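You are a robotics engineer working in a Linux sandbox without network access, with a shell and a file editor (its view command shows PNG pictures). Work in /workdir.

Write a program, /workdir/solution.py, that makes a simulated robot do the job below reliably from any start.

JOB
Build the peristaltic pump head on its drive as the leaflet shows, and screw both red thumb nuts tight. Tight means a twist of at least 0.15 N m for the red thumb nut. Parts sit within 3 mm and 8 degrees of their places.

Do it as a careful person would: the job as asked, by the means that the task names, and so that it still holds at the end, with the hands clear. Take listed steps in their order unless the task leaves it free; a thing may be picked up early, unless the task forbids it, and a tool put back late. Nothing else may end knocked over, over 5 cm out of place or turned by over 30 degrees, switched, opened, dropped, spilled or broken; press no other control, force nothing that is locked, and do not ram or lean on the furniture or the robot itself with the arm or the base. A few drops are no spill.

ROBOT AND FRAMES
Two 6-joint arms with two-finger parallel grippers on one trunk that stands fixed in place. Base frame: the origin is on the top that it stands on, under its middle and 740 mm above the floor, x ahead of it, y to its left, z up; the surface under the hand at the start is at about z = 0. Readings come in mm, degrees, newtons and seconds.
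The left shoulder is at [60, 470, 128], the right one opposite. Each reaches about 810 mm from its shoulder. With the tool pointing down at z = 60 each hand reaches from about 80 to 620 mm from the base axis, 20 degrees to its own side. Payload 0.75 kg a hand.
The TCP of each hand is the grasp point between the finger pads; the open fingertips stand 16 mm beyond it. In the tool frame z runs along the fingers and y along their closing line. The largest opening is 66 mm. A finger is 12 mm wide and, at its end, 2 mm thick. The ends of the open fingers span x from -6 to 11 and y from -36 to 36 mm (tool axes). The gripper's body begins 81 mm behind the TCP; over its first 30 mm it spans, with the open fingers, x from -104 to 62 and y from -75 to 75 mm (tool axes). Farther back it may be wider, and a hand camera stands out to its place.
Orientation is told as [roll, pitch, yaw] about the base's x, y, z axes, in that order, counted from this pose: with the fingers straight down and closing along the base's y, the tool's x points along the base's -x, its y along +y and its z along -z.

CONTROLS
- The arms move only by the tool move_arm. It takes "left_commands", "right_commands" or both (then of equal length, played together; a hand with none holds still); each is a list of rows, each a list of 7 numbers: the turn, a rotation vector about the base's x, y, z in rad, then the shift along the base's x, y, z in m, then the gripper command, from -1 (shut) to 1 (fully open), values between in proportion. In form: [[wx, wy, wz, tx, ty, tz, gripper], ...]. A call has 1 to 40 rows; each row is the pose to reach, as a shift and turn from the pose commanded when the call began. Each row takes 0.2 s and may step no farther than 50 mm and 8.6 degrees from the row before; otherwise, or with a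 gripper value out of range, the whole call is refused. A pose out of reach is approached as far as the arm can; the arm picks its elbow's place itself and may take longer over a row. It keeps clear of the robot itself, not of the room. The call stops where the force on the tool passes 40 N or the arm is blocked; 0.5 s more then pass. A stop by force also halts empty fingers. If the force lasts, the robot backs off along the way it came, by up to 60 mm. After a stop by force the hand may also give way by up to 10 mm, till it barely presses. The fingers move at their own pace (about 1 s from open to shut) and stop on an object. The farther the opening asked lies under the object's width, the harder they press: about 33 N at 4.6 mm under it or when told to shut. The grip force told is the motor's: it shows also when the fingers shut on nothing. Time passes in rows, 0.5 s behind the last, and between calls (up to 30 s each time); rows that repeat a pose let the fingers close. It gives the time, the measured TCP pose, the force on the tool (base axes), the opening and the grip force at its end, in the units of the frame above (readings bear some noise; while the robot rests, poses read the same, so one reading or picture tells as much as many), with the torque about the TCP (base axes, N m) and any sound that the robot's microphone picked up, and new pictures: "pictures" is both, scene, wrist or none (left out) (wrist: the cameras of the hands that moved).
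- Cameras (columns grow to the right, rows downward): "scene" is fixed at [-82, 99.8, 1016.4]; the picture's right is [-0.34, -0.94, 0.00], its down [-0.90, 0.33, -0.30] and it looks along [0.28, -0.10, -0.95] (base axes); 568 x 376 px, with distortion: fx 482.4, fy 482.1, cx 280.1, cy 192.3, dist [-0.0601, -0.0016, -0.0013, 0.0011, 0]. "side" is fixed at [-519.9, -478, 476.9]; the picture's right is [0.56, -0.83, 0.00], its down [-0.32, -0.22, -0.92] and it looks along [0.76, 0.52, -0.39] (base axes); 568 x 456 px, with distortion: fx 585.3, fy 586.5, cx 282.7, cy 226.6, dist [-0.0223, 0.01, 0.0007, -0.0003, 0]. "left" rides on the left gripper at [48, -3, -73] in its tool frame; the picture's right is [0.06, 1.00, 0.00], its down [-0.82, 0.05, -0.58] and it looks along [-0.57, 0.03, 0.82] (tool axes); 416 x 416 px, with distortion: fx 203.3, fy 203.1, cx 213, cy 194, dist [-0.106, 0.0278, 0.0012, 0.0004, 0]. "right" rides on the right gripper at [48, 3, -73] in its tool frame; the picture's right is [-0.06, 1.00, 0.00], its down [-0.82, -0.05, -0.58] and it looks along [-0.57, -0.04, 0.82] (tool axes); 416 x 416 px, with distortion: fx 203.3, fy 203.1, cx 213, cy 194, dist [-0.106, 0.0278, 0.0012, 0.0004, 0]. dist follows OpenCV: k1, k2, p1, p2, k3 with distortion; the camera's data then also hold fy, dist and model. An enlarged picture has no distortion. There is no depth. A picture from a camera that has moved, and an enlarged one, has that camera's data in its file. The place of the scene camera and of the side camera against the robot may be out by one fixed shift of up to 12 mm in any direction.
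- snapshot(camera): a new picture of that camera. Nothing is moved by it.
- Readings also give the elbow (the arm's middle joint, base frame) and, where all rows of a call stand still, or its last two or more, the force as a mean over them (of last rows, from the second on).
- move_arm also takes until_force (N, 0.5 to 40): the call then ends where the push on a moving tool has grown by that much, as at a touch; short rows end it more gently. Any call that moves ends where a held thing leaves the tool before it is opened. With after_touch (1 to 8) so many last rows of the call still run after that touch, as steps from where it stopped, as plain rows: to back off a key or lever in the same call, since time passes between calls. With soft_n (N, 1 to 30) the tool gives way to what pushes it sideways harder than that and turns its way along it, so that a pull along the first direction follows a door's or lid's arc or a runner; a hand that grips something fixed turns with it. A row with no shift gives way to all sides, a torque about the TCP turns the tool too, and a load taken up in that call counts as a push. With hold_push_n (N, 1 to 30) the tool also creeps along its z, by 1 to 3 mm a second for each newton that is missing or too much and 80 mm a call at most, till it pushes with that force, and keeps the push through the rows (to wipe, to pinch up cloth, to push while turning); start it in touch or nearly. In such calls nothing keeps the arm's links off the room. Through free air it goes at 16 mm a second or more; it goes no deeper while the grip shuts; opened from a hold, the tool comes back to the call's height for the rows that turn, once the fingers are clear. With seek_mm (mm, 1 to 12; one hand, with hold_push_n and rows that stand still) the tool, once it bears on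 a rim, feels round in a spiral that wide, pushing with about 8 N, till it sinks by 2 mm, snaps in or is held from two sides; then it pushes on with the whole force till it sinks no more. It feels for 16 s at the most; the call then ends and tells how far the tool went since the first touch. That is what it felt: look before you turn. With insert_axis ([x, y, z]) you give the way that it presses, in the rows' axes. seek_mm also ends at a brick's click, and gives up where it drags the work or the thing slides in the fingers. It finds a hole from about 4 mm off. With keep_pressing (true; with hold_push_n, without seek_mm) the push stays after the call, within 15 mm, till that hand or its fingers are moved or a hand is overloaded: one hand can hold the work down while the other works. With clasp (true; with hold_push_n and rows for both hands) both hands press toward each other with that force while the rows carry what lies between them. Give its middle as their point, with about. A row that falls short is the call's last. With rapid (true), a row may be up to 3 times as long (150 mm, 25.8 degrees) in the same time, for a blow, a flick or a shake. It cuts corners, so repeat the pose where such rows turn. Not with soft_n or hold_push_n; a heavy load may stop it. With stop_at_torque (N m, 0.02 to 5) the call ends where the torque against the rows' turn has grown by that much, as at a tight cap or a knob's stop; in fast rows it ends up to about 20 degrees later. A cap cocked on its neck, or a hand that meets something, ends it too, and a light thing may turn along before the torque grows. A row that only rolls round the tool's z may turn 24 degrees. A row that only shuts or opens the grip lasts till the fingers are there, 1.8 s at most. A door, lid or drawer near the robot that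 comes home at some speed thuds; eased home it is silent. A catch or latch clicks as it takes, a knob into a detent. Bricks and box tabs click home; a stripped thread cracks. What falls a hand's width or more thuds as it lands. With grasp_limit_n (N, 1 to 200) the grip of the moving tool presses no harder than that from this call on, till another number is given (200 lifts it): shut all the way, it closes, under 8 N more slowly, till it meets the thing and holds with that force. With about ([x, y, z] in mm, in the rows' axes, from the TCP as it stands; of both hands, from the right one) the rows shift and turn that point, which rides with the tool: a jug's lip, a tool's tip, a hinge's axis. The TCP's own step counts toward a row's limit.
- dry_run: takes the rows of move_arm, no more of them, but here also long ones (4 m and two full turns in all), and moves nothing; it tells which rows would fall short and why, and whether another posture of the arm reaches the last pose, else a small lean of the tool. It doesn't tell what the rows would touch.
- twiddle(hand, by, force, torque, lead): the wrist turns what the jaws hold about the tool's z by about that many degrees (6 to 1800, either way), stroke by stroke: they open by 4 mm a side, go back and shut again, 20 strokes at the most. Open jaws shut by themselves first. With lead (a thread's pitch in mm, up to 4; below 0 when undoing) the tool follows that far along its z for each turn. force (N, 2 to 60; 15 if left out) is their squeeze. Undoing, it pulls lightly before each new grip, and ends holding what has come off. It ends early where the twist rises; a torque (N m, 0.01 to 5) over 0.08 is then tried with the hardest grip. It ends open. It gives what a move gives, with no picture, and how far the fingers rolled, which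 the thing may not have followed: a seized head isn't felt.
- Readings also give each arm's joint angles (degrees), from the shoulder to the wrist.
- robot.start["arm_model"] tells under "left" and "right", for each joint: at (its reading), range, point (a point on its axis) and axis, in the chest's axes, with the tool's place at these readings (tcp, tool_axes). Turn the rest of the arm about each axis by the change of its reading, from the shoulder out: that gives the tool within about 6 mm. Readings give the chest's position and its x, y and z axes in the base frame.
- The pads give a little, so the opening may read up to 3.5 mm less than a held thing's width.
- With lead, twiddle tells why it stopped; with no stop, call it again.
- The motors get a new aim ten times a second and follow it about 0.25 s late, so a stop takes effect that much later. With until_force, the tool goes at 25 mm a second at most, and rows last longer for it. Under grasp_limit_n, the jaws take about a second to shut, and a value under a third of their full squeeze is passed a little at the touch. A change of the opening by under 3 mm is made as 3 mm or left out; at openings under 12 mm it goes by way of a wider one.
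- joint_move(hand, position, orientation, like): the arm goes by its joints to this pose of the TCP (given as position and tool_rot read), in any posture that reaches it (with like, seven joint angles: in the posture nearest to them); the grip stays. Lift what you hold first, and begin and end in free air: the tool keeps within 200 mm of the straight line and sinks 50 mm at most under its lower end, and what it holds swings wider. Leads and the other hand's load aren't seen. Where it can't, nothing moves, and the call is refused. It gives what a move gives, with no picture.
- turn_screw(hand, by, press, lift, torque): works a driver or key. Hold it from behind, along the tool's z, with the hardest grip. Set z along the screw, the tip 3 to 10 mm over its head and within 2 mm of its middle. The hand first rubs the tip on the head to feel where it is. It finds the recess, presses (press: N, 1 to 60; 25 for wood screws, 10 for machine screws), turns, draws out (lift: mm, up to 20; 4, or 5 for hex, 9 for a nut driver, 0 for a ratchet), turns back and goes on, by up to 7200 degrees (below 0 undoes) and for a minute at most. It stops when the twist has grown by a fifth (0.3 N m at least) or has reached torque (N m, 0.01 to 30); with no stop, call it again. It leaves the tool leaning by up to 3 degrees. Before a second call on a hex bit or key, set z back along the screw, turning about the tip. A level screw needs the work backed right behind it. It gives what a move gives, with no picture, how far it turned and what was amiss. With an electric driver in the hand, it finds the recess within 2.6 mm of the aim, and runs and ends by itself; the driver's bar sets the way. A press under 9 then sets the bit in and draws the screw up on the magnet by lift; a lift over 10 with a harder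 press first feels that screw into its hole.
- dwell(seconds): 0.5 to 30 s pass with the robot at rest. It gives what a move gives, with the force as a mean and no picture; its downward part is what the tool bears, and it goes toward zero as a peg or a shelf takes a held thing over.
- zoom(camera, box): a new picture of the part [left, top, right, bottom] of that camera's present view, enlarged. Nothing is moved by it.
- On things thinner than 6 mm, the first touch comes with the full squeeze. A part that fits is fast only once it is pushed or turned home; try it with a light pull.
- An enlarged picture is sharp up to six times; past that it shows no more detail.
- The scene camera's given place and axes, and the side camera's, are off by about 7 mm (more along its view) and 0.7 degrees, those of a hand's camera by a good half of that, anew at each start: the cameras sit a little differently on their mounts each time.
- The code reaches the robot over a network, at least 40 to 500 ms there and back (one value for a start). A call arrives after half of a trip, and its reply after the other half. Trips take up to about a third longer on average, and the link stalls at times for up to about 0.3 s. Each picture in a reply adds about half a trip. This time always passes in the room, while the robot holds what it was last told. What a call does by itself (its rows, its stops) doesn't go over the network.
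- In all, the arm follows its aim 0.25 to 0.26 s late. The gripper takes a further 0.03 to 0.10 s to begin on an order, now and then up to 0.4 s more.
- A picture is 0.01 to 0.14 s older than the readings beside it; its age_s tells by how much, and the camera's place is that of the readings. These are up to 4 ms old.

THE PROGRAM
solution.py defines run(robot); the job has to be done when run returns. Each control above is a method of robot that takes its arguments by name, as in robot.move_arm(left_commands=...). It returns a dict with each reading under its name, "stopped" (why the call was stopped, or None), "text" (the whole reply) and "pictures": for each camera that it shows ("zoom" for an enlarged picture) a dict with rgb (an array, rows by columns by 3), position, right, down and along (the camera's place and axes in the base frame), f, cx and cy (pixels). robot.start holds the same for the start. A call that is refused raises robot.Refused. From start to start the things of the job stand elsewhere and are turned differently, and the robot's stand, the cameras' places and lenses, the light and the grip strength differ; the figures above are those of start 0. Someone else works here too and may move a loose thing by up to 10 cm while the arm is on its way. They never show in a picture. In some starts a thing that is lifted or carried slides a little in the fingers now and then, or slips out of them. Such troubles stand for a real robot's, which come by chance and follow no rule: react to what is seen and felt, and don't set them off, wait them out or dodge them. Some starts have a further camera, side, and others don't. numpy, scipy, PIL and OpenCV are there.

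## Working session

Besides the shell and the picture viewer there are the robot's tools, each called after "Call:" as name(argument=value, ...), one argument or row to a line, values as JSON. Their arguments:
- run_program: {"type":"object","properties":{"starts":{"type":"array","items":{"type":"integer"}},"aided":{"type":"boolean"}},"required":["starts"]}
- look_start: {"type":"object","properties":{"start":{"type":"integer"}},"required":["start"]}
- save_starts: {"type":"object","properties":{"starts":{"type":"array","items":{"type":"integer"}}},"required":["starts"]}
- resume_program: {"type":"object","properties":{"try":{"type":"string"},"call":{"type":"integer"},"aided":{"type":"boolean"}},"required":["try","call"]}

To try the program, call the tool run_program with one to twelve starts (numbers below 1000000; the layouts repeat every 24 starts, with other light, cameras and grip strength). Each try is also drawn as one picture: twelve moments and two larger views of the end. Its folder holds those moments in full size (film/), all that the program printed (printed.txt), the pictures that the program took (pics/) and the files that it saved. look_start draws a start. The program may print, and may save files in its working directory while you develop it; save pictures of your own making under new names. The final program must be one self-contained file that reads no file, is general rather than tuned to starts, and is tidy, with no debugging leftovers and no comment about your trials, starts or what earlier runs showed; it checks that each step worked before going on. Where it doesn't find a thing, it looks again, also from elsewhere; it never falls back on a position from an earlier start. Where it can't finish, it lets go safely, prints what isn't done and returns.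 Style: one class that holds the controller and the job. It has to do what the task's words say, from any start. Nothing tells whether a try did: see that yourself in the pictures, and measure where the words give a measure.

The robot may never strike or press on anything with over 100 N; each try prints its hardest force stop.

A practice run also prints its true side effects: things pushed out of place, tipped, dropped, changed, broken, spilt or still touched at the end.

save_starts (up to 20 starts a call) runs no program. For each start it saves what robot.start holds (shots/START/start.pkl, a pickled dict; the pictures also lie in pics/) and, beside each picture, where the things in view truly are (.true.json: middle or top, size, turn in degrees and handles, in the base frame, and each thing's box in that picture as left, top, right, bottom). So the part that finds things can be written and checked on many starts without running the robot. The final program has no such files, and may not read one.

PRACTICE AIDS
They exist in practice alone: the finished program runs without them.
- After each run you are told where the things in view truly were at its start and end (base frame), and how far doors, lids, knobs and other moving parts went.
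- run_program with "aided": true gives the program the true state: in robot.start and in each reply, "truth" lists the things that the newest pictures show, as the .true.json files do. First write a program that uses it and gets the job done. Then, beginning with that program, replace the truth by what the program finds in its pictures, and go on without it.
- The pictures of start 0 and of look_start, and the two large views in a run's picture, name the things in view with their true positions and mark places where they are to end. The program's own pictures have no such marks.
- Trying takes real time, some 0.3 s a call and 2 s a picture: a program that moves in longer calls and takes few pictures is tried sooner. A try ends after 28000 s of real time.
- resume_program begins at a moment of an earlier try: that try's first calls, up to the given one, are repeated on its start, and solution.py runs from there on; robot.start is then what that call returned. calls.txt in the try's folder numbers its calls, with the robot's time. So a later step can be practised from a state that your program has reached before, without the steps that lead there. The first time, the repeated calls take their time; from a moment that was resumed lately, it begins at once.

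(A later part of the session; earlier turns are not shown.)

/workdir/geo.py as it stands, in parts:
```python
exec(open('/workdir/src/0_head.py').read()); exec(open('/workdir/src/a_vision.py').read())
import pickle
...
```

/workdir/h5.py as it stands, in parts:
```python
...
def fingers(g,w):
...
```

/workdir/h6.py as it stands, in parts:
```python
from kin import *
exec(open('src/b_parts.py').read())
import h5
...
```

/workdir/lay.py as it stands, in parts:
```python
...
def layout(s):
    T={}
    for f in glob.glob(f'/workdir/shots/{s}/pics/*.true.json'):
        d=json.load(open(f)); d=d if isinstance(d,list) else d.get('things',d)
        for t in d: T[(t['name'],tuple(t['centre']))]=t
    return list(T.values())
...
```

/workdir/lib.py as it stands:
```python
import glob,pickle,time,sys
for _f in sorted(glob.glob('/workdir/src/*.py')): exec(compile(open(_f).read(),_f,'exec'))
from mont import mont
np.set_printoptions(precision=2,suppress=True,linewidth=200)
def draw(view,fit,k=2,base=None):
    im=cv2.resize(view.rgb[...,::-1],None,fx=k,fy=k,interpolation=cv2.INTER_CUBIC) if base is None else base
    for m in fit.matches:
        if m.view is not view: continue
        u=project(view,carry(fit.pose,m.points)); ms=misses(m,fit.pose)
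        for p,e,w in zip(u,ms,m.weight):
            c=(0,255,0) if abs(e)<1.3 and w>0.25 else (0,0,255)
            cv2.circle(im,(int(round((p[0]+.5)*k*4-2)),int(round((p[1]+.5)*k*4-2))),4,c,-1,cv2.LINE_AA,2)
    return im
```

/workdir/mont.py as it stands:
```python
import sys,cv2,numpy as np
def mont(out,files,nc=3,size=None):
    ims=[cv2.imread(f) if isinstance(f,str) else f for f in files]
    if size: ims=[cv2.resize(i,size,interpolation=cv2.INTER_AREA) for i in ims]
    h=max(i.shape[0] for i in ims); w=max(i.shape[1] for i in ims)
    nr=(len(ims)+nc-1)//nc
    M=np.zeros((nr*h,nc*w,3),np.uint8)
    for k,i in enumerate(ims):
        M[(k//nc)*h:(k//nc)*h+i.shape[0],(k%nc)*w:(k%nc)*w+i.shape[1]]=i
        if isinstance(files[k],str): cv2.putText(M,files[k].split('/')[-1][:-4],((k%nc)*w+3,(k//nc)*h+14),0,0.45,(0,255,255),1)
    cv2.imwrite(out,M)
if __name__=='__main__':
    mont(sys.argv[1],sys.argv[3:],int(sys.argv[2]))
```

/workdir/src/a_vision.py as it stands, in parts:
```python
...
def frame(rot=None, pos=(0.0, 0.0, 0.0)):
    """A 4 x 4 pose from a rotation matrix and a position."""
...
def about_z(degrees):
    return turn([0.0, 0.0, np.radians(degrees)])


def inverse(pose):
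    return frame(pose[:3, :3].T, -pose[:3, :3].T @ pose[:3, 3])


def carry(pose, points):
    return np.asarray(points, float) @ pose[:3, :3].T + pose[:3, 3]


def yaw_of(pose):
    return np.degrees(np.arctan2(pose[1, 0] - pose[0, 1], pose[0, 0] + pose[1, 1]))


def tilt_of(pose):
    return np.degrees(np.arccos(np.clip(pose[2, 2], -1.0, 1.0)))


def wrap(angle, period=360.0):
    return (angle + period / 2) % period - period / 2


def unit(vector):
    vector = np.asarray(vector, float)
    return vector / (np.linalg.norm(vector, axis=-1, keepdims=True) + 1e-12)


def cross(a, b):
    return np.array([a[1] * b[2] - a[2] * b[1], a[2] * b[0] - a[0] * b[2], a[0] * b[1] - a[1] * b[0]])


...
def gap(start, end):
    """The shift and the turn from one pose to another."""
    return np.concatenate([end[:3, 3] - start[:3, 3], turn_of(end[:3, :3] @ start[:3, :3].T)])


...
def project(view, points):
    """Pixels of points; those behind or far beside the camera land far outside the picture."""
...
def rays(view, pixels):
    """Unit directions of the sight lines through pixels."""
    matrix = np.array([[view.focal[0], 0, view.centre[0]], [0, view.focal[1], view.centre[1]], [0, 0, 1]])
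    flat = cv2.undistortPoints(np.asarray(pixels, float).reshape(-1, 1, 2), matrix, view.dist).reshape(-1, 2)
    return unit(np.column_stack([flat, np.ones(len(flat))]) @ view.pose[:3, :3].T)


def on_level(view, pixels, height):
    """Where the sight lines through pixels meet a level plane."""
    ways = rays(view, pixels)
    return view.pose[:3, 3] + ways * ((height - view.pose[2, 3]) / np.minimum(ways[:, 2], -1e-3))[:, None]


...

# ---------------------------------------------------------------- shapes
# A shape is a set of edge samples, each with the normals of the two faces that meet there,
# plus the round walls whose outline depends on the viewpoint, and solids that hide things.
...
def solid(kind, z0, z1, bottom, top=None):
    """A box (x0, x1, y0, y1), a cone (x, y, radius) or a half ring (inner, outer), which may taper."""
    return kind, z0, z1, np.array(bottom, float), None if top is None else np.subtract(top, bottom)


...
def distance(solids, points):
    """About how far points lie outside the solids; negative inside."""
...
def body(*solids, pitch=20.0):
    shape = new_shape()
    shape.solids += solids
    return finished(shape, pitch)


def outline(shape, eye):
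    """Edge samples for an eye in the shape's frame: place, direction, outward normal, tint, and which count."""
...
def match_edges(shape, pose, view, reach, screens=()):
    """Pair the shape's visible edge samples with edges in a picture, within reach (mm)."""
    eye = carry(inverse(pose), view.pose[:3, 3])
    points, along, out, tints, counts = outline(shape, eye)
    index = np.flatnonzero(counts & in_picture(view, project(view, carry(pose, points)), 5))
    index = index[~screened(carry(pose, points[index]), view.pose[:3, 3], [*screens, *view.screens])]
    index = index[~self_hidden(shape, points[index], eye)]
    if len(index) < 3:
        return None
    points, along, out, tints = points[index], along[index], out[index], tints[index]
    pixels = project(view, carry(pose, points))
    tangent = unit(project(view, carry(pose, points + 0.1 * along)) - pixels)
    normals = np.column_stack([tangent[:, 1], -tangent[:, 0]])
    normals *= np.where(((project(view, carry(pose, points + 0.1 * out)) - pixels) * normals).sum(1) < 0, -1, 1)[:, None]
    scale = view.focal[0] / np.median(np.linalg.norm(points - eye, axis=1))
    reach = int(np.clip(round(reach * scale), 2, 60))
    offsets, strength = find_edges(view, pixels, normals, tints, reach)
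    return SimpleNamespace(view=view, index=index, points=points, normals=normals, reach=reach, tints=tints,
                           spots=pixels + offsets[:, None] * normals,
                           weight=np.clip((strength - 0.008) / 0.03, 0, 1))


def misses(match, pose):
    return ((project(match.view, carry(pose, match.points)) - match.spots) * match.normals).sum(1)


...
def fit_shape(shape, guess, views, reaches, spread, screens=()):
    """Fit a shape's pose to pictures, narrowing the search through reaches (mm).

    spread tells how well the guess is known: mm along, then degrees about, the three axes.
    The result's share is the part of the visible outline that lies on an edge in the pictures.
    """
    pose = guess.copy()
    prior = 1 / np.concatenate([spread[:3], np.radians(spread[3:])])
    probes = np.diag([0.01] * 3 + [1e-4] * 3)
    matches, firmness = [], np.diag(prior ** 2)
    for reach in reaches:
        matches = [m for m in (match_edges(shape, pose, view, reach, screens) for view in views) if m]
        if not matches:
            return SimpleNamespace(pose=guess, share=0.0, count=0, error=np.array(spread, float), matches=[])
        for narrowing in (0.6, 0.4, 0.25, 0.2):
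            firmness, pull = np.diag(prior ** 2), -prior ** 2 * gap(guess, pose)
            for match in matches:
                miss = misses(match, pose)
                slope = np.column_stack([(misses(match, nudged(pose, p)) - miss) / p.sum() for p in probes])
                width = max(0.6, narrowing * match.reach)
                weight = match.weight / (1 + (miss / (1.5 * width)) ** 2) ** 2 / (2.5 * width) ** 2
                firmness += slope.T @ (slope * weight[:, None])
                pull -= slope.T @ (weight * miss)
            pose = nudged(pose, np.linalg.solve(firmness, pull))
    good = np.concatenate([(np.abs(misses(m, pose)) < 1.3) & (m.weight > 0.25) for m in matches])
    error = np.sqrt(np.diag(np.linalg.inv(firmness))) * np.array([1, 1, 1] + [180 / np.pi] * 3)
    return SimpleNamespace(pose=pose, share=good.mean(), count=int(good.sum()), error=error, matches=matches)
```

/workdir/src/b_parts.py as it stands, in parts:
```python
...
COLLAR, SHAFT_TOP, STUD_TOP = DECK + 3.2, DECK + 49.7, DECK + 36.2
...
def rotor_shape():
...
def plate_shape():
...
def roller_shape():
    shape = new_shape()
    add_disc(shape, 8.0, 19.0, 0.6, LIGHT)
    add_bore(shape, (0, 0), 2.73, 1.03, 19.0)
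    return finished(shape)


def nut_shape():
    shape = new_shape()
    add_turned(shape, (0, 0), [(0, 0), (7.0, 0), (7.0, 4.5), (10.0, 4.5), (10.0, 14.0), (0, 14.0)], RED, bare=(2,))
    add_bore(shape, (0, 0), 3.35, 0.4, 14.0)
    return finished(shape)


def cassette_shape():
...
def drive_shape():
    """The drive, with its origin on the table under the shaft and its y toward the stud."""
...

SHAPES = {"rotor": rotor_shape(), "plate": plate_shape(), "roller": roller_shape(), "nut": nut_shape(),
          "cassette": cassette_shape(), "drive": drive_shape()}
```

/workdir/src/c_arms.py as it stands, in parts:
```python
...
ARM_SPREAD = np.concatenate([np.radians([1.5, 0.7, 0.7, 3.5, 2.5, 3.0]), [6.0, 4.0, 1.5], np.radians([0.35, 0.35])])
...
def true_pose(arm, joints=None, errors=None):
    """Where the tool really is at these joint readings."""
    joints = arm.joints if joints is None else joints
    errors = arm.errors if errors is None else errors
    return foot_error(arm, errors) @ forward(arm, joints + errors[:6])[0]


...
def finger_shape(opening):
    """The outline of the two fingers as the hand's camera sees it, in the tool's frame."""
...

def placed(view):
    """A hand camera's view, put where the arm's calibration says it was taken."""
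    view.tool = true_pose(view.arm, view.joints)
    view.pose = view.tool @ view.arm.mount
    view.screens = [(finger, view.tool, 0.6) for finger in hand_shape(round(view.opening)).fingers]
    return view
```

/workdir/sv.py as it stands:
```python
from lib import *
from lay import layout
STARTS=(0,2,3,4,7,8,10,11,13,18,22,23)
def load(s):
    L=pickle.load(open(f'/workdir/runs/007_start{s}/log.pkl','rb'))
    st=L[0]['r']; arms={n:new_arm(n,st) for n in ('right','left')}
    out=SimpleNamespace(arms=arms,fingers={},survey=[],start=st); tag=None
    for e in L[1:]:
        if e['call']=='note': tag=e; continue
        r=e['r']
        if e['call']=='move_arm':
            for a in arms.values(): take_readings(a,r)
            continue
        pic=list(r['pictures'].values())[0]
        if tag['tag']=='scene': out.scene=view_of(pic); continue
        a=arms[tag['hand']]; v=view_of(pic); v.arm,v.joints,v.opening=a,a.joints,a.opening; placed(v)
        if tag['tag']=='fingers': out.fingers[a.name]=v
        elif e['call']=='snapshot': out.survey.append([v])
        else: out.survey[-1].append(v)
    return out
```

View /tmp/m.png

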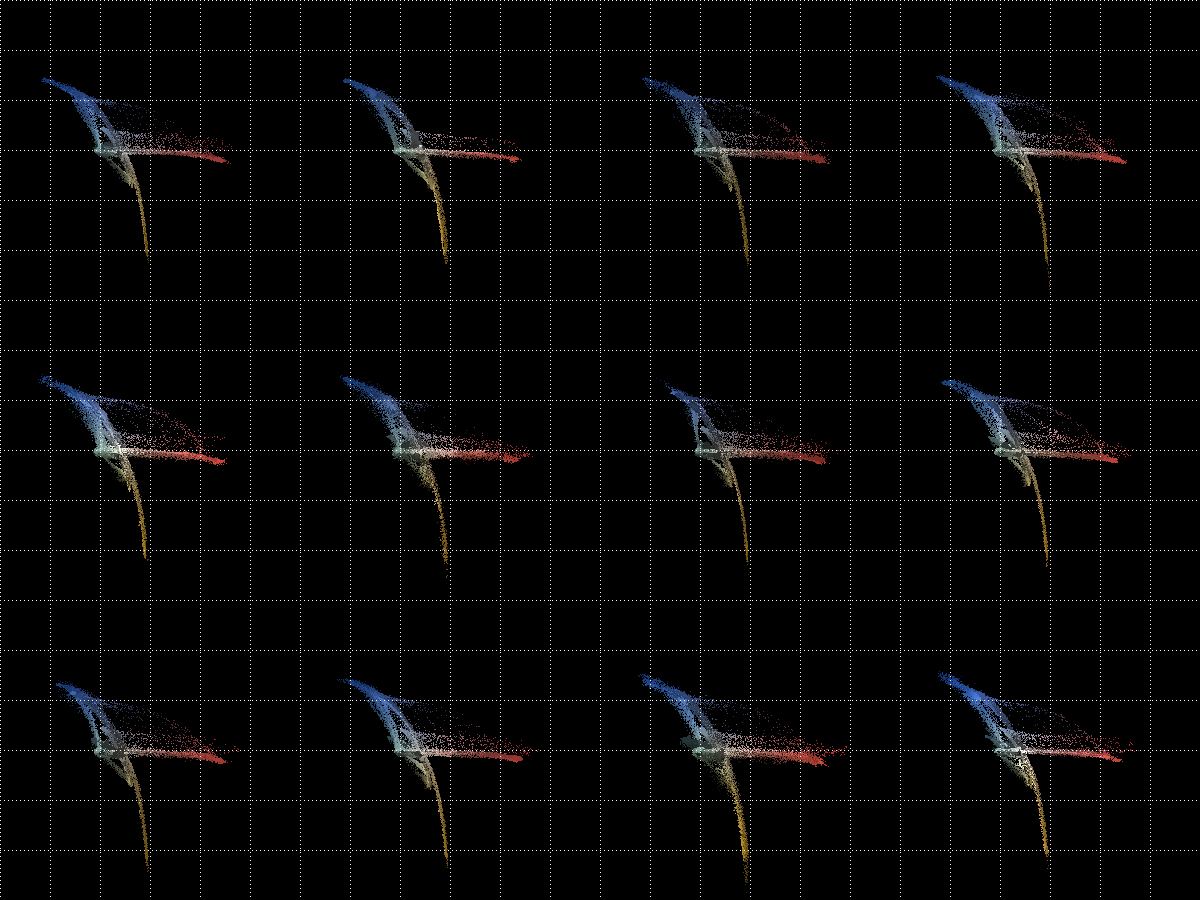

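```bash
cd /workdir && export OMP_NUM_THREADS=1 && python3 - <<'EOF'
import re
p='src/a_vision.py'; s=open(p).read()
s=s.replace("""    return SimpleNamespace(view=view, index=index, points=points, normals=normals, reach=reach, tints=tints,
                           spots=pixels + offsets[:, None] * normals,
                           weight=np.clip((strength - 0.008) / 0.03, 0, 1))
""","""    return SimpleNamespace(view=view, points=points, normals=normals, reach=reach, slack=max(1.0, 0.3 * scale),
                           spots=pixels + offsets[:, None] * normals, weight=np.clip((strength - 0.008) / 0.03, 0, 1))
""")
s=s.replace("""    good = np.concatenate([(np.abs(misses(m, pose)) < 1.3) & (m.weight > 0.25) for m in matches])""",
"""    good = np.concatenate([(np.abs(misses(m, pose)) < m.slack) & (m.weight > 0.25) for m in matches])""")
open(p,'w').write(s)
p='lib.py'; s=open(p).read(); s=s.replace("abs(e)<1.3","abs(e)<m.slack"); open(p,'w').write(s)
p='src/b_parts.py'; s=open(p).read()
s=s[:s.index('SHAPES = ')]+'''SHAPES = {
    "rotor": rotor_shape(), "plate": plate_shape(), "roller": roller_shape(), "nut": nut_shape(),
    "cassette": cassette_shape(), "drive": drive_shape(),
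    "leaflet": body(solid("box", 0, 265, (-210, 210, -96, 96), (-210, 210, 48, 96))),
    "mast": body(solid("cone", 0, 45, (0, 0, 48)), solid("cone", 45, 105, (0, 0, 46), (0, 0, 36)),
                 solid("cone", 105, 500, (0, 0, 23), (-150, 0, 23))),
    "arm foot": body(solid("cone", 0, 22, (0, 0, 110)), solid("cone", 22, 85, (0, 0, 72)),
                     solid("cone", 85, 175, (0, 0, 50))),
}


def new_thing(kind, pose, loose=True):
    return SimpleNamespace(kind=kind, shape=SHAPES[kind], pose=pose, loose=loose)


def middle_of(thing):
    return carry(thing.pose, thing.shape.middle)


'''
open(p,'w').write(s)
p='src/c_arms.py'; s=open(p).read()
s=s.replace('''def placed(view):''','''def camera_mount(arm, view):
    """The camera's pose on the hand, from where a picture shows the fingers; None if they aren't made out."""
    shape = finger_shape(view.opening)
    view = SimpleNamespace(**{**vars(view), "pose": arm.mount, "screens": []})
    points, _, out, _, _ = outline(shape, arm.mount[:3, 3])
    points, out = points[points[:, 2] > -5], out[points[:, 2] > -5]
    shifts = np.stack(np.meshgrid(*[np.arange(-12.0, 13)] * 3), axis=-1).reshape(-1, 1, 3)
    light = np.log(cv2.GaussianBlur(view.rgb.astype(np.float32).mean(2), (0, 0), 1.5) + 15)
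    beside, within = (sampled(light, project(view, points + step * unit(out) + shifts)) for step in (1.5, -1.5))
    guess = frame(None, shifts[np.minimum(beside - within, 0.6).mean(1).argmax(), 0])
    fit = fit_shape(shape, guess, [view], (2.0, 1.0, 0.6), (8, 8, 8, 0.6, 0.6, 0.6))
    return inverse(fit.pose) @ arm.mount if fit.share > 0.7 and fit.count > 50 else None


def calibrate(arms, sightings):
    """Set the arms' errors so that all sightings of the drive agree, and give the drive's pose."""
    def unpacked(values):
        errors = {arm.name: part * ARM_SPREAD for arm, part in zip(arms, values[3:].reshape(len(arms), -1))}
        return frame(about_z(values[2]), (values[0], values[1], 0.0)), errors

    def residuals(values):
        drive, errors = unpacked(values)
        return np.concatenate([values[3:]] + [
            gap(drive, true_pose(seen.arm, seen.joints, errors[seen.arm.name]) @ seen.in_tool) / seen.spread
            for seen in sightings])

    last = true_pose(sightings[-1].arm, sightings[-1].joints) @ sightings[-1].in_tool
    start = np.concatenate([last[:2, 3], [yaw_of(last)]] + [arm.errors / ARM_SPREAD for arm in arms])
    drive, errors = unpacked(least_squares(residuals, start, loss="soft_l1", f_scale=2.0, diff_step=None).x)
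    for arm in arms:
        arm.errors = errors[arm.name]
    return drive


def sighting(view, fit):
    spread = np.hypot(fit.error, [0.4, 0.4, 0.4, 0.25, 0.25, 0.25])
    return SimpleNamespace(arm=view.arm, joints=view.joints, in_tool=inverse(view.tool) @ fit.pose,
                           spread=np.concatenate([spread[:3], np.radians(spread[3:])]))


def placed(view):''').replace(", diff_step=None","")
open(p,'w').write(s)
p='src/a_vision.py'; s=open(p).read()
s=s.replace('''# ---------------------------------------------------------------- shapes
''','''def sampled(image, pixels):
    """An image's values at a table of pixels; zero outside it."""
    return cv2.remap(image, pixels.astype(np.float32), None, cv2.INTER_LINEAR)


# ---------------------------------------------------------------- shapes
''')
open(p,'w').write(s)
EOF
cat > src/d_finding.py <<'EOF'
# ---------------------------------------------------------------- finding things

CELL = 4.0
GROUND = np.stack(np.meshgrid(np.arange(-440, 680, CELL), np.arange(-640, 640, CELL), indexing="ij"), axis=-1)
# What each kind looks like from afar: its colour, and the least and most of it that shows (square mm).
LOOKS = {"rotor": ("blue", 900, 4500), "plate": ("blue", 900, 4500), "roller": ("light", 130, 600),
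         "nut": ("red", 90, 650), "drive": ("brass", 120, 900)}


def chroma(view):
    """Red against green, blue against green, and brightness, as logarithms."""
    red, green, blue = cv2.split(np.log(cv2.GaussianBlur(view.rgb.astype(np.float32), (0, 0), 0.8) + 6))
    return np.dstack([red - green, blue - green, green])


def table_colour(view):
    values = chroma(view).reshape(-1, 3)
    values = values[(values[:, 2] > 4.2) & (np.abs(values[:, 1]) < 0.25)]
    return np.median(values[values[:, 0] < np.percentile(values[:, 0], 10) + 0.08], axis=0)


def colours(view):
    """Masks of the colours that tell the things from the table and from each other."""
    red, blue, light = cv2.split(chroma(view) - view.arm.table.astype(np.float32))
    table = (red < 0.11) & (np.abs(blue) < 0.13) & (light > -1.0)
    if table.mean() > 0.03:
        light -= np.median(light[table])
    return {"table": table & (light > -0.7), "blue": (blue - 0.5 * red > 0.38) & (light > -1.3),
            "red": (red > 0.65) & (blue > -0.35), "brass": (blue < -0.5) & (red > 0.25),
            "light": (red >= 0.11) & (red < 0.45) & (np.abs(blue) < 0.25) & (light > -0.4),
            "dark": (light < -0.65) & (blue < 0.3) & (red < 0.6)}


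def blobs(view, kind):
    """The pixels at which a picture may show a thing of this kind, the most fitting first."""
    colour, least, most = LOOKS[kind]
    mask = cv2.morphologyEx(colours(view)[colour].astype(np.uint8), cv2.MORPH_CLOSE, np.ones((3, 3)))
    _, _, stats, centres = cv2.connectedComponentsWithStats(mask)
    found = []
    for area, centre in zip(stats[1:, cv2.CC_STAT_AREA], centres[1:]):
        way, right, down = rays(view, centre + [(0, 0), (1, 0), (0, 1)])
        reach = (view.pose[2, 3] - SHAPES[kind].middle[2]) / max(-way[2], 1e-3)
        size = area * np.linalg.norm(cross(right - way, down - way)) * reach ** 2
        if area >= 12 and way[2] < -0.55 and least < size < most:
            found.append((way[2], tuple(centre)))
    return [centre for _, centre in sorted(found)]


def chart(views, colour, level, screens):
    """A map of a level plane: 1 where the views show this colour, -1 where another, 0 where none sees it."""
    points = np.dstack([GROUND, np.full(GROUND.shape[:2], level)])
    votes, weights = 0.0, 1e-3
    for view in views:
        clear = np.ones(view.rgb.shape[:2], np.float32)
        for shape, pose, _ in [*screens, *view.screens]:
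            corners = carry(pose, shape.skin)
            corners = corners[(corners - view.pose[:3, 3]) @ view.pose[:3, 2] > 5]
            if len(corners):
                cv2.fillConvexPoly(clear, cv2.convexHull(project(view, corners).astype(np.int32)), 0)
        pixels = project(view, points)
        weight = sampled(clear, pixels) * np.maximum(unit(view.pose[:3, 3] - points)[..., 2] - 0.45, 0) ** 2
        votes = votes + weight * sampled(2 * colours(view)[colour].astype(np.float32) - 1, pixels)
        weights = weights + weight
    return (votes / weights).astype(np.float32)


def best_match(ground, stencil, radius):
    """The pose at which a map agrees best with a stencil (weights as a function of x and y), and how well."""
    steps = np.arange(-(radius // CELL), radius // CELL + 1) * CELL
    cells = np.stack(np.meshgrid(steps, steps, [0.0], indexing="ij"), axis=-1)[:, :, 0]
    best = (-1.0, None)
    for yaw in range(0, 360, 3):
        weights = stencil(cells @ about_z(yaw)).astype(np.float32)
        scores = cv2.filter2D(ground, -1, weights / np.abs(weights).sum(), borderType=cv2.BORDER_CONSTANT)
        cell = np.unravel_index(scores.argmax(), scores.shape)
        if scores[cell] > best[0]:
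            best = (float(scores[cell]), frame(about_z(yaw), (*GROUND[cell], 0.0)))
    return best


def leaflet_stencil(points):
    """Bare table before the leaflet's front edge and beside its corners, and none behind the edge."""
    aside, behind = np.abs(points[..., 0]) - 210, points[..., 1] + 96
    return ((aside < 0) * ((-24 < behind) & (behind < 0)) - 1.0 * ((aside < 0) & (0 < behind) & (behind < 24))
            + 4.0 * ((4 < aside) & (aside < 40) & (-8 < behind) & (behind < 20)))


def cassette_stencil(points):
    outside = distance(SHAPES["cassette"].solids, points + [0, 0, 25])
    return 1.5 * (outside < -0.5) - 1.0 * ((9 < outside) & (outside < 16))


def resting(kind, view, pixel, rot, floor=0.0):
    """The pose of a part that is seen at a pixel and rests on a level floor, turned as given."""
    shape = SHAPES[kind]
    height = floor + ((shape.middle - shape.skin) @ rot[2]).max()
    return frame(rot, on_level(view, [pixel], height)[0] - rot @ shape.middle)


def best_fit(kind, guesses, views, reach, spread, screens=()):
    """The best of the fits from several guesses."""
    shape = SHAPES[kind]
    fits = [fit_shape(shape, guess, views, (reach, reach / 2, reach / 4), spread, screens) for guess in guesses]
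    fits = [fit_shape(shape, fit.pose, views, (reach / 4, 1.0, 0.6), spread, screens)
            for fit in sorted(fits, key=merit)[-3:]]
    return max(fits, key=merit)


def merit(fit):
    return fit.share * fit.count / (fit.count + 20)


def drive_at(views, place, screens=()):
    """Fit the drive whose collar is about at a place."""
    guesses = [frame(about_z(yaw), (place[0], place[1], 0.0)) for yaw in range(0, 360, 12)]
    return best_fit("drive", guesses, views, 10.0, (5, 5, 12, 4, 4, 10), screens)


EOF
cat > k3.py <<'EOF'
from sv import *
def prep(s,verbose=True):
    D=load(s); T=layout(s); arms=list(D.arms.values()); t0=time.time()
    for n,a in D.arms.items():
        m=camera_mount(a,D.fingers[n])
        if verbose: print(s,n,'mount',None if m is None else gap(a.mount,m)*[1,1,1,57.3,57.3,57.3])
        if m is not None: a.mount=m
    for vs in D.survey:
        for v in vs: placed(v)
    for vs in D.survey[1::2]: vs[0].arm.table=table_colour(vs[0])
    S=[];D.ims=[]
    for vs in D.survey[1::2]:
        B=[(v,b) for v in vs[:1] for b in blobs(v,'drive')]
        fits=[drive_at(vs,on_level(v,[b],COLLAR)[0]) for v,b in B]
        if not fits: print('no drive'); continue
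        f=max(fits,key=merit)
        if verbose: print('  drive',[(round(x.share,2),x.count) for x in fits],f.pose[:3,3],round(yaw_of(f.pose)),round(tilt_of(f.pose),1),f.error)
        D.ims.append(draw(vs[0],f,1))
        if f.share>.6: S.append(sighting(vs[0],f))
    D.drive=calibrate(arms,S)
    for vs in D.survey:
        for v in vs: placed(v)
    t=[t for t in T if t['name']=='pump drive'][0]
    if verbose: print('  cal',carry(D.drive,[0,14,0])[:2]-t['centre'][:2],round(wrap(yaw_of(D.drive)-t['yaw']),1),round(time.time()-t0,1))
    return D
if __name__=='__main__':
    ims=[]
    for s in STARTS:
        D=prep(s); ims+=D.ims; pickle.dump(D,open(f'/tmp/D{s}.pkl','wb'))
    mont('/tmp/m.png',ims,6)
EOF
python3 k3.py
```

```text
0 right mount [ 0.04  1.27 -0.16  0.21  0.08  0.1 ]
0 left mount [-1.19 -0.22  1.89  0.06 -0.15 -0.26]
no drive
no driveTraceback (most recent call last):
  File "/workdir/k3.py", line 29, in <module>
    D=prep(s); ims+=D.ims; pickle.dump(D,open(f'/tmp/D{s}.pkl','wb'))
  File "/workdir/k3.py", line 20, in prep
    D.drive=calibrate(arms,S)
            ~~~~~~~~~^^^^^^^^
  File "/workdir/src/c_arms.py", line 188, in calibrate
    last = true_pose(sightings[-1].arm, sightings[-1].joints) @ sightings[-1].in_tool
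                     ~~~~~~~~~^^^^
IndexError: list index out of range
```

```bash
cd /workdir && export OMP_NUM_THREADS=1 && cat > k4.py <<'EOF'
from sv import *
COL={'table':(90,90,0),'dark':(40,40,40),'light':(255,255,255),'blue':(255,80,0),'red':(0,0,255),'brass':(0,200,255)}
def paint(v):
    im=np.zeros_like(v.rgb); im[:]=(120,0,120); c=colours(v)
    for k in COL: im[c[k]]=COL[k]
    return im
if __name__=='__main__':
    ims=[]
    for s in (0,10):
        D=load(s)
        for vs in D.survey[1::2]:
            vs[0].arm.table=table_colour(vs[0]); print(vs[0].arm.table)
            ims+=[vs[0].rgb[...,::-1]]+[paint(v) for v in vs]
    mont('/tmp/m.png',ims,4)
EOF
python3 k4.py
```

```text
[-0.25  0.02  5.05]
[-0.25  0.02  5.22]
[-0.19 -0.05  5.26]
[-0.18 -0.06  4.99]
```

View /tmp/m.png

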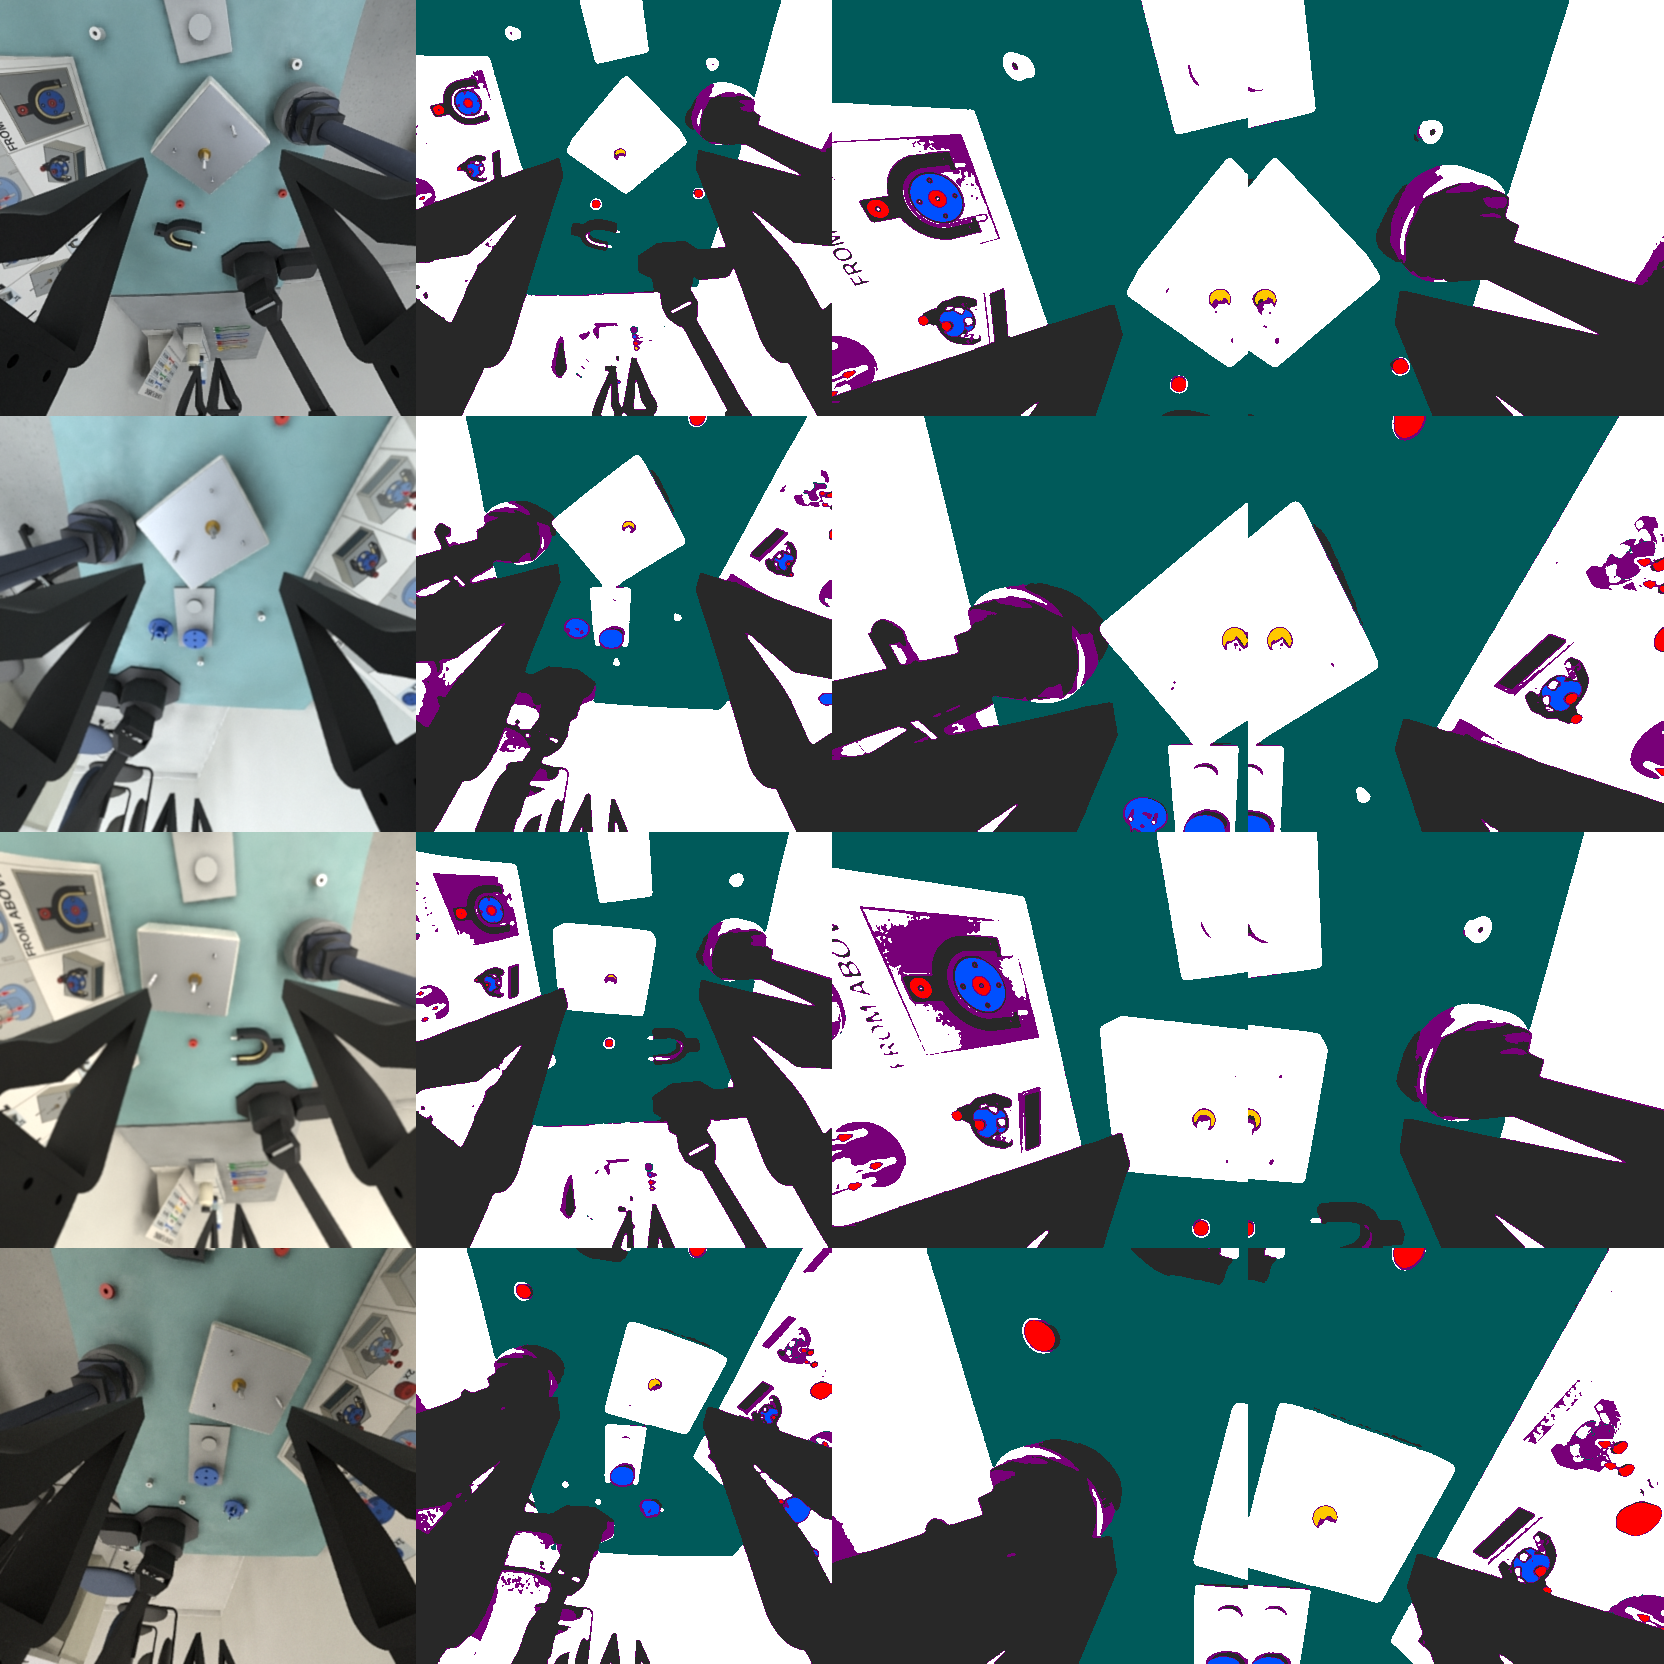

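```bash
cd /workdir && export OMP_NUM_THREADS=1 && sed -i 's/"brass": (blue < -0.5) \& (red > 0.25)/"brass": (blue < -0.36) \& (red > 0.25)/; s/"drive": ("brass", 120, 900)/"drive": ("brass", 50, 900)/' src/d_finding.py && python3 k3.py
```

```text
0 right mount [ 0.04  1.27 -0.16  0.21  0.08  0.1 ]
0 left mount [-1.19 -0.22  1.89  0.06 -0.15 -0.26]
  drive [(np.float64(0.49), 634)] [195.26   7.95   8.91] 134 4.1 [0.36 0.4  0.45 0.24 0.25 0.13]
  drive [(np.float64(0.6), 789)] [170.49  49.33  11.11] 127 1.5 [0.25 0.26 0.35 0.18 0.17 0.1 ]
  cal [ -0.8  -10.35] -6.1 15.3
2 right mount [11.3   0.64 -6.02  0.35 -0.03  0.13]
2 left mount [-4.29 -1.22 -0.69 -0.41 -0.21 -0.24]
  drive [(np.float64(0.67), 790)] [155.82 -91.15   9.26] 99 3.4 [0.27 0.28 0.36 0.21 0.2  0.1 ]
  drive [(np.float64(0.64), 797)] [163.67 -62.04   4.5 ] 94 0.8 [0.33 0.52 0.56 0.23 0.24 0.18]
  cal [16.48 -1.19] 2.3 15.7
3 right mount [-0.37  2.63  3.78  0.25 -0.02  0.23]
3 left mount [ 1.38  1.24 -2.28  0.23  0.29 -0.12]
  drive [(np.float64(0.6), 725)] [181.73  -2.26  -2.99] -91 4.1 [0.39 0.37 0.5  0.22 0.26 0.15]
  drive [(np.float64(0.6), 716)] [194.18   1.55   6.1 ] -89 2.4 [0.34 0.41 0.46 0.25 0.26 0.14]Traceback (most recent call last):
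  File "/workdir/k3.py", line 29, in <module>
    D=prep(s); ims+=D.ims; pickle.dump(D,open(f'/tmp/D{s}.pkl','wb'))
  File "/workdir/k3.py", line 20, in prep
    D.drive=calibrate(arms,S)
            ~~~~~~~~~^^^^^^^^
  File "/workdir/src/c_arms.py", line 188, in calibrate
    last = true_pose(sightings[-1].arm, sightings[-1].joints) @ sightings[-1].in_tool
                     ~~~~~~~~~^^^^
IndexError: list index out of range
```

```bash
cd /workdir && export OMP_NUM_THREADS=1 && cat > k5.py <<'EOF'
from sv import *
import cProfile,pstats
ims=[]
for s in (0,3):
    D=load(s)
    for n,a in D.arms.items(): a.mount=camera_mount(a,D.fingers[n])
    for vs in D.survey[1::2]:
        for v in vs: placed(v)
        vs[0].arm.table=table_colour(vs[0])
        b=blobs(vs[0],'drive')[0]
        pr=cProfile.Profile(); pr.enable()
        f=drive_at(vs,on_level(vs[0],[b],COLLAR)[0]); pr.disable()
        print([(round(np.mean((np.abs(misses(m,f.pose))<m.slack)&(m.weight>.25)),2),len(m.points)) for m in f.matches])
        m=max(f.matches[1:],key=lambda m:len(m.points))
        ims.append(draw(m.view,f,2))
pstats.Stats(pr).sort_stats('tottime').print_stats(10)
mont('/tmp/m.png',ims,2)
EOF
python3 k5.py
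```

```text
[(np.float64(0.54), 531), (np.float64(0.47), 386), (np.float64(0.43), 385)]
[(np.float64(0.68), 538), (np.float64(0.56), 373), (np.float64(0.55), 394)]
[(np.float64(0.61), 522), (np.float64(0.65), 319), (np.float64(0.53), 374)]
[(np.float64(0.67), 519), (np.float64(0.62), 202), (np.float64(0.51), 473)]
         692976 function calls in 7.153 seconds

   Ordered by: internal time
   List reduced from 182 to 10 due to restriction <10>

   ncalls  tottime  percall  cumtime  percall filename:lineno(function)
     1188    2.602    0.002    2.735    0.002 /workdir/src/a_vision.py:180(distance)
     9603    0.655    0.000    0.954    0.000 /workdir/src/a_vision.py:76(project)
    11385    0.361    0.000    0.366    0.000 /workdir/src/a_vision.py:28(carry)
      297    0.338    0.001    1.069    0.004 /workdir/src/a_vision.py:282(find_edges)
      297    0.334    0.001    1.662    0.006 /workdir/src/a_vision.py:265(screened)
    25213    0.287    0.000    0.287    0.000 {method 'reduce' of 'numpy.ufunc' objects}
      891    0.160    0.000    0.160    0.000 {remap}
      297    0.157    0.001    1.937    0.007 /workdir/src/a_vision.py:258(self_hidden)
      297    0.123    0.000    0.294    0.001 /workdir/src/a_vision.py:233(outline)
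```

View /tmp/m.png

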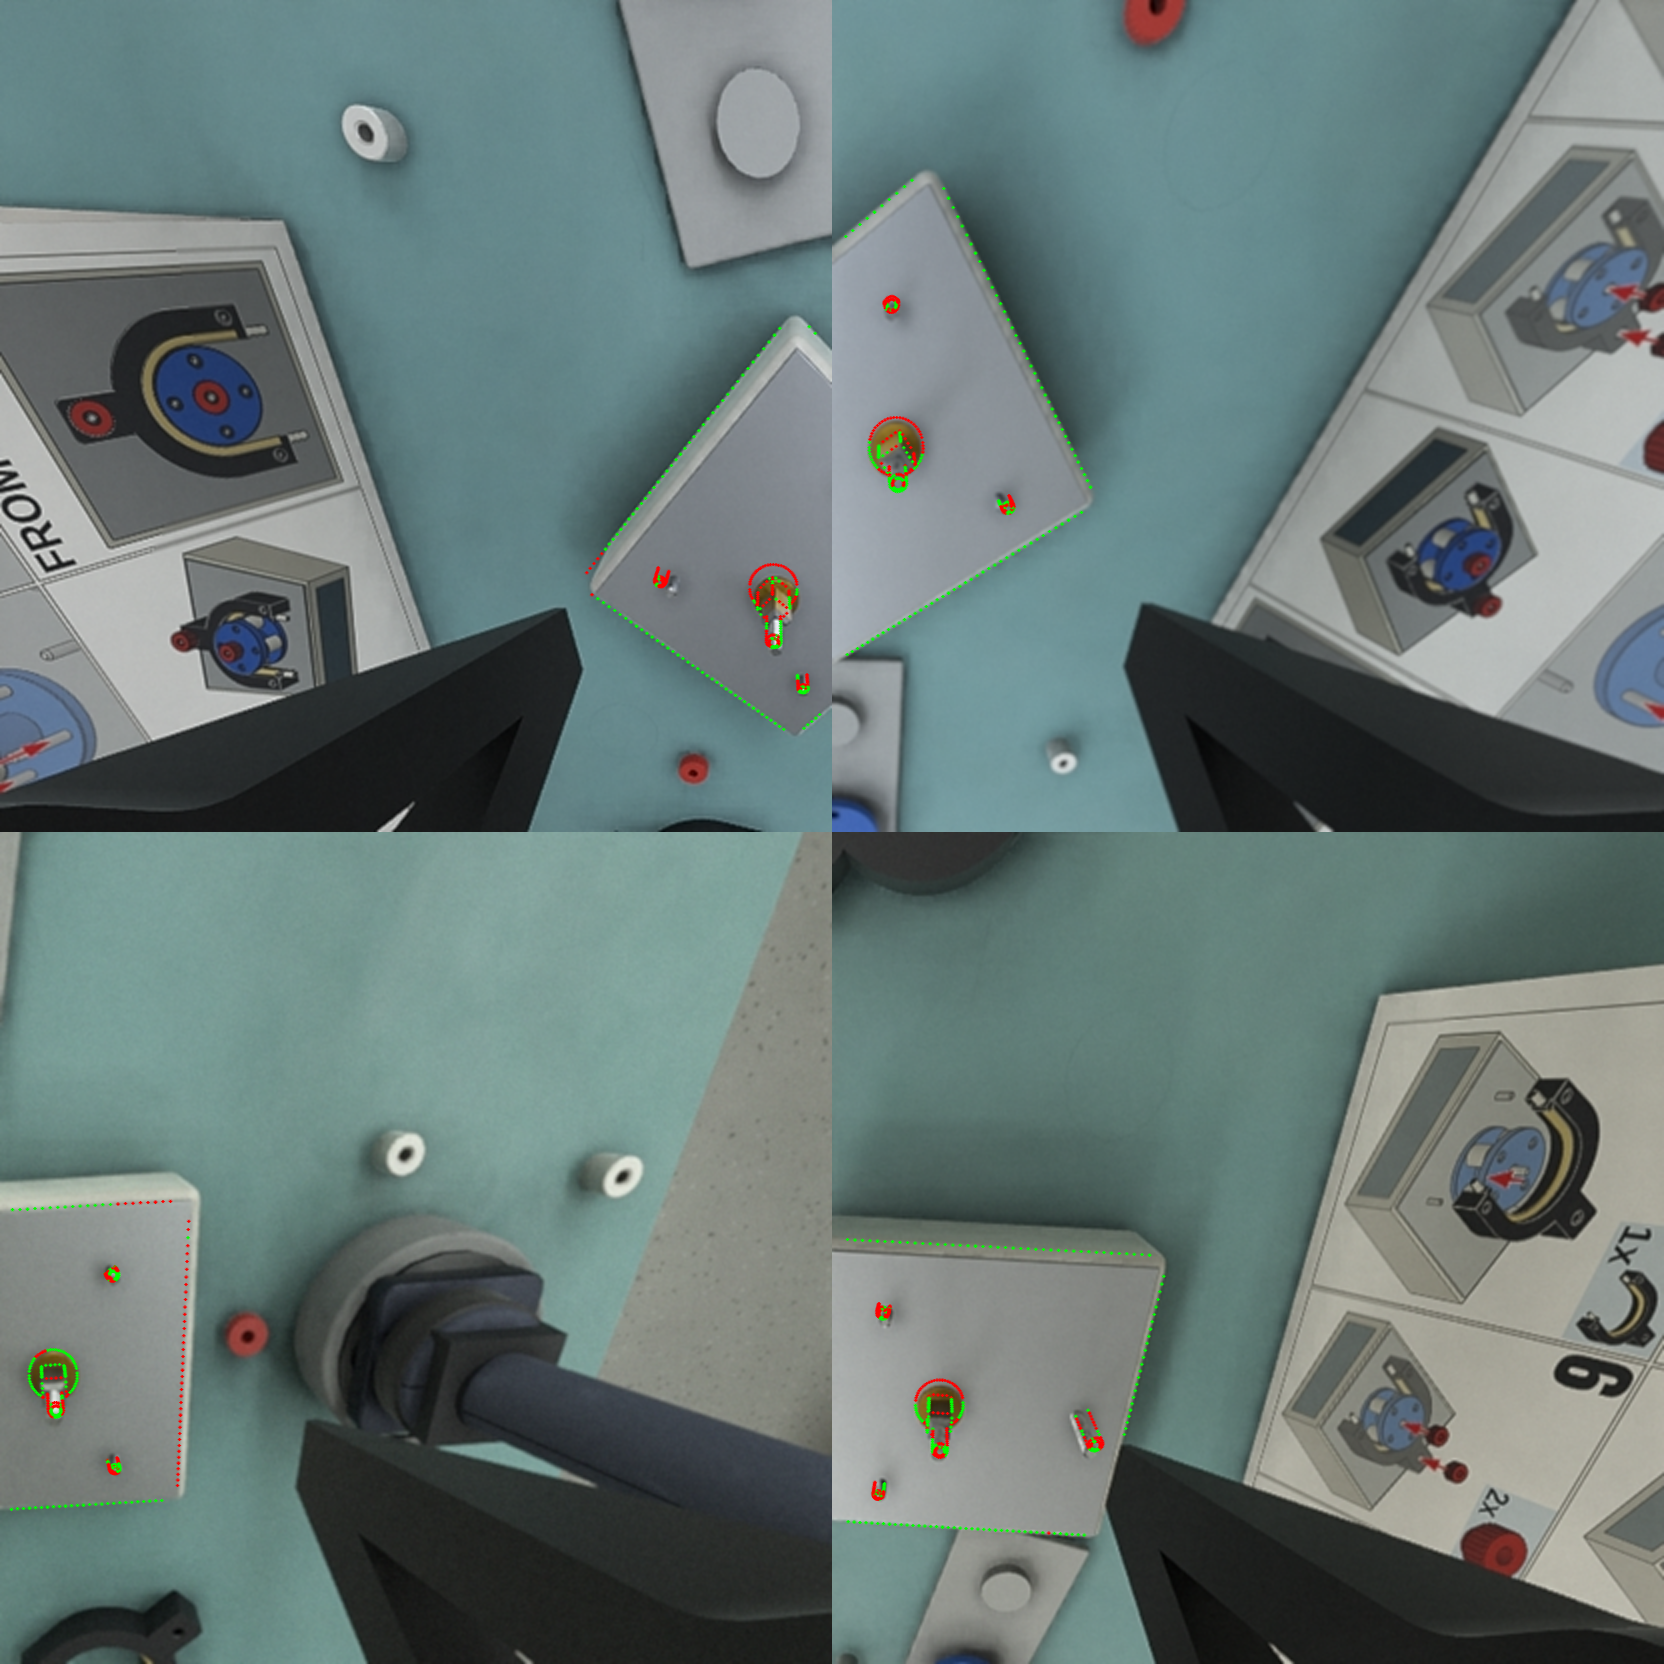

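```bash
cd /workdir && export OMP_NUM_THREADS=1 && cat > k6.py <<'EOF'
from lib import *
ims=[]
for run in ('005_start0','006_start6'):
    L=pickle.load(open(f'runs/{run}/log.pkl','rb'))
    E=[e for e in L if e['tag']=='zoom_drive']
    print(len(E),E[0].keys(),sorted(set(e['tag'] for e in L)))
    for e in E[:3]: ims.append(e['r']['pictures']['zoom']['rgb'][...,::-1])
ims.append(cv2.resize(cv2.imread('start0/pics/000_side.png')[150:400,150:400],(416,416),interpolation=cv2.INTER_CUBIC))
mont('/tmp/m.png',ims,4)
EOF
python3 k6.py
```

```text
8 dict_keys(['tag', 'r', 'hand', 'at']) ['move', 'start', 'view_cassette', 'view_drive', 'view_nut', 'view_plate', 'view_roller', 'view_rotor', 'zoom_cassette', 'zoom_drive', 'zoom_nut', 'zoom_plate', 'zoom_roller', 'zoom_rotor']
6 dict_keys(['tag', 'r', 'hand', 'at']) ['finger', 'fwide', 'joint0', 'joint1', 'joint2', 'joint3', 'joint4', 'joint5', 'jz0', 'jz1', 'jz2', 'jz3', 'jz4', 'jz5', 'move', 'sidefinger', 'start', 'view_cassette', 'view_drive', 'view_plate', 'view_rotor', 'zoom_cassette', 'zoom_drive', 'zoom_plate', 'zoom_rotor']
```

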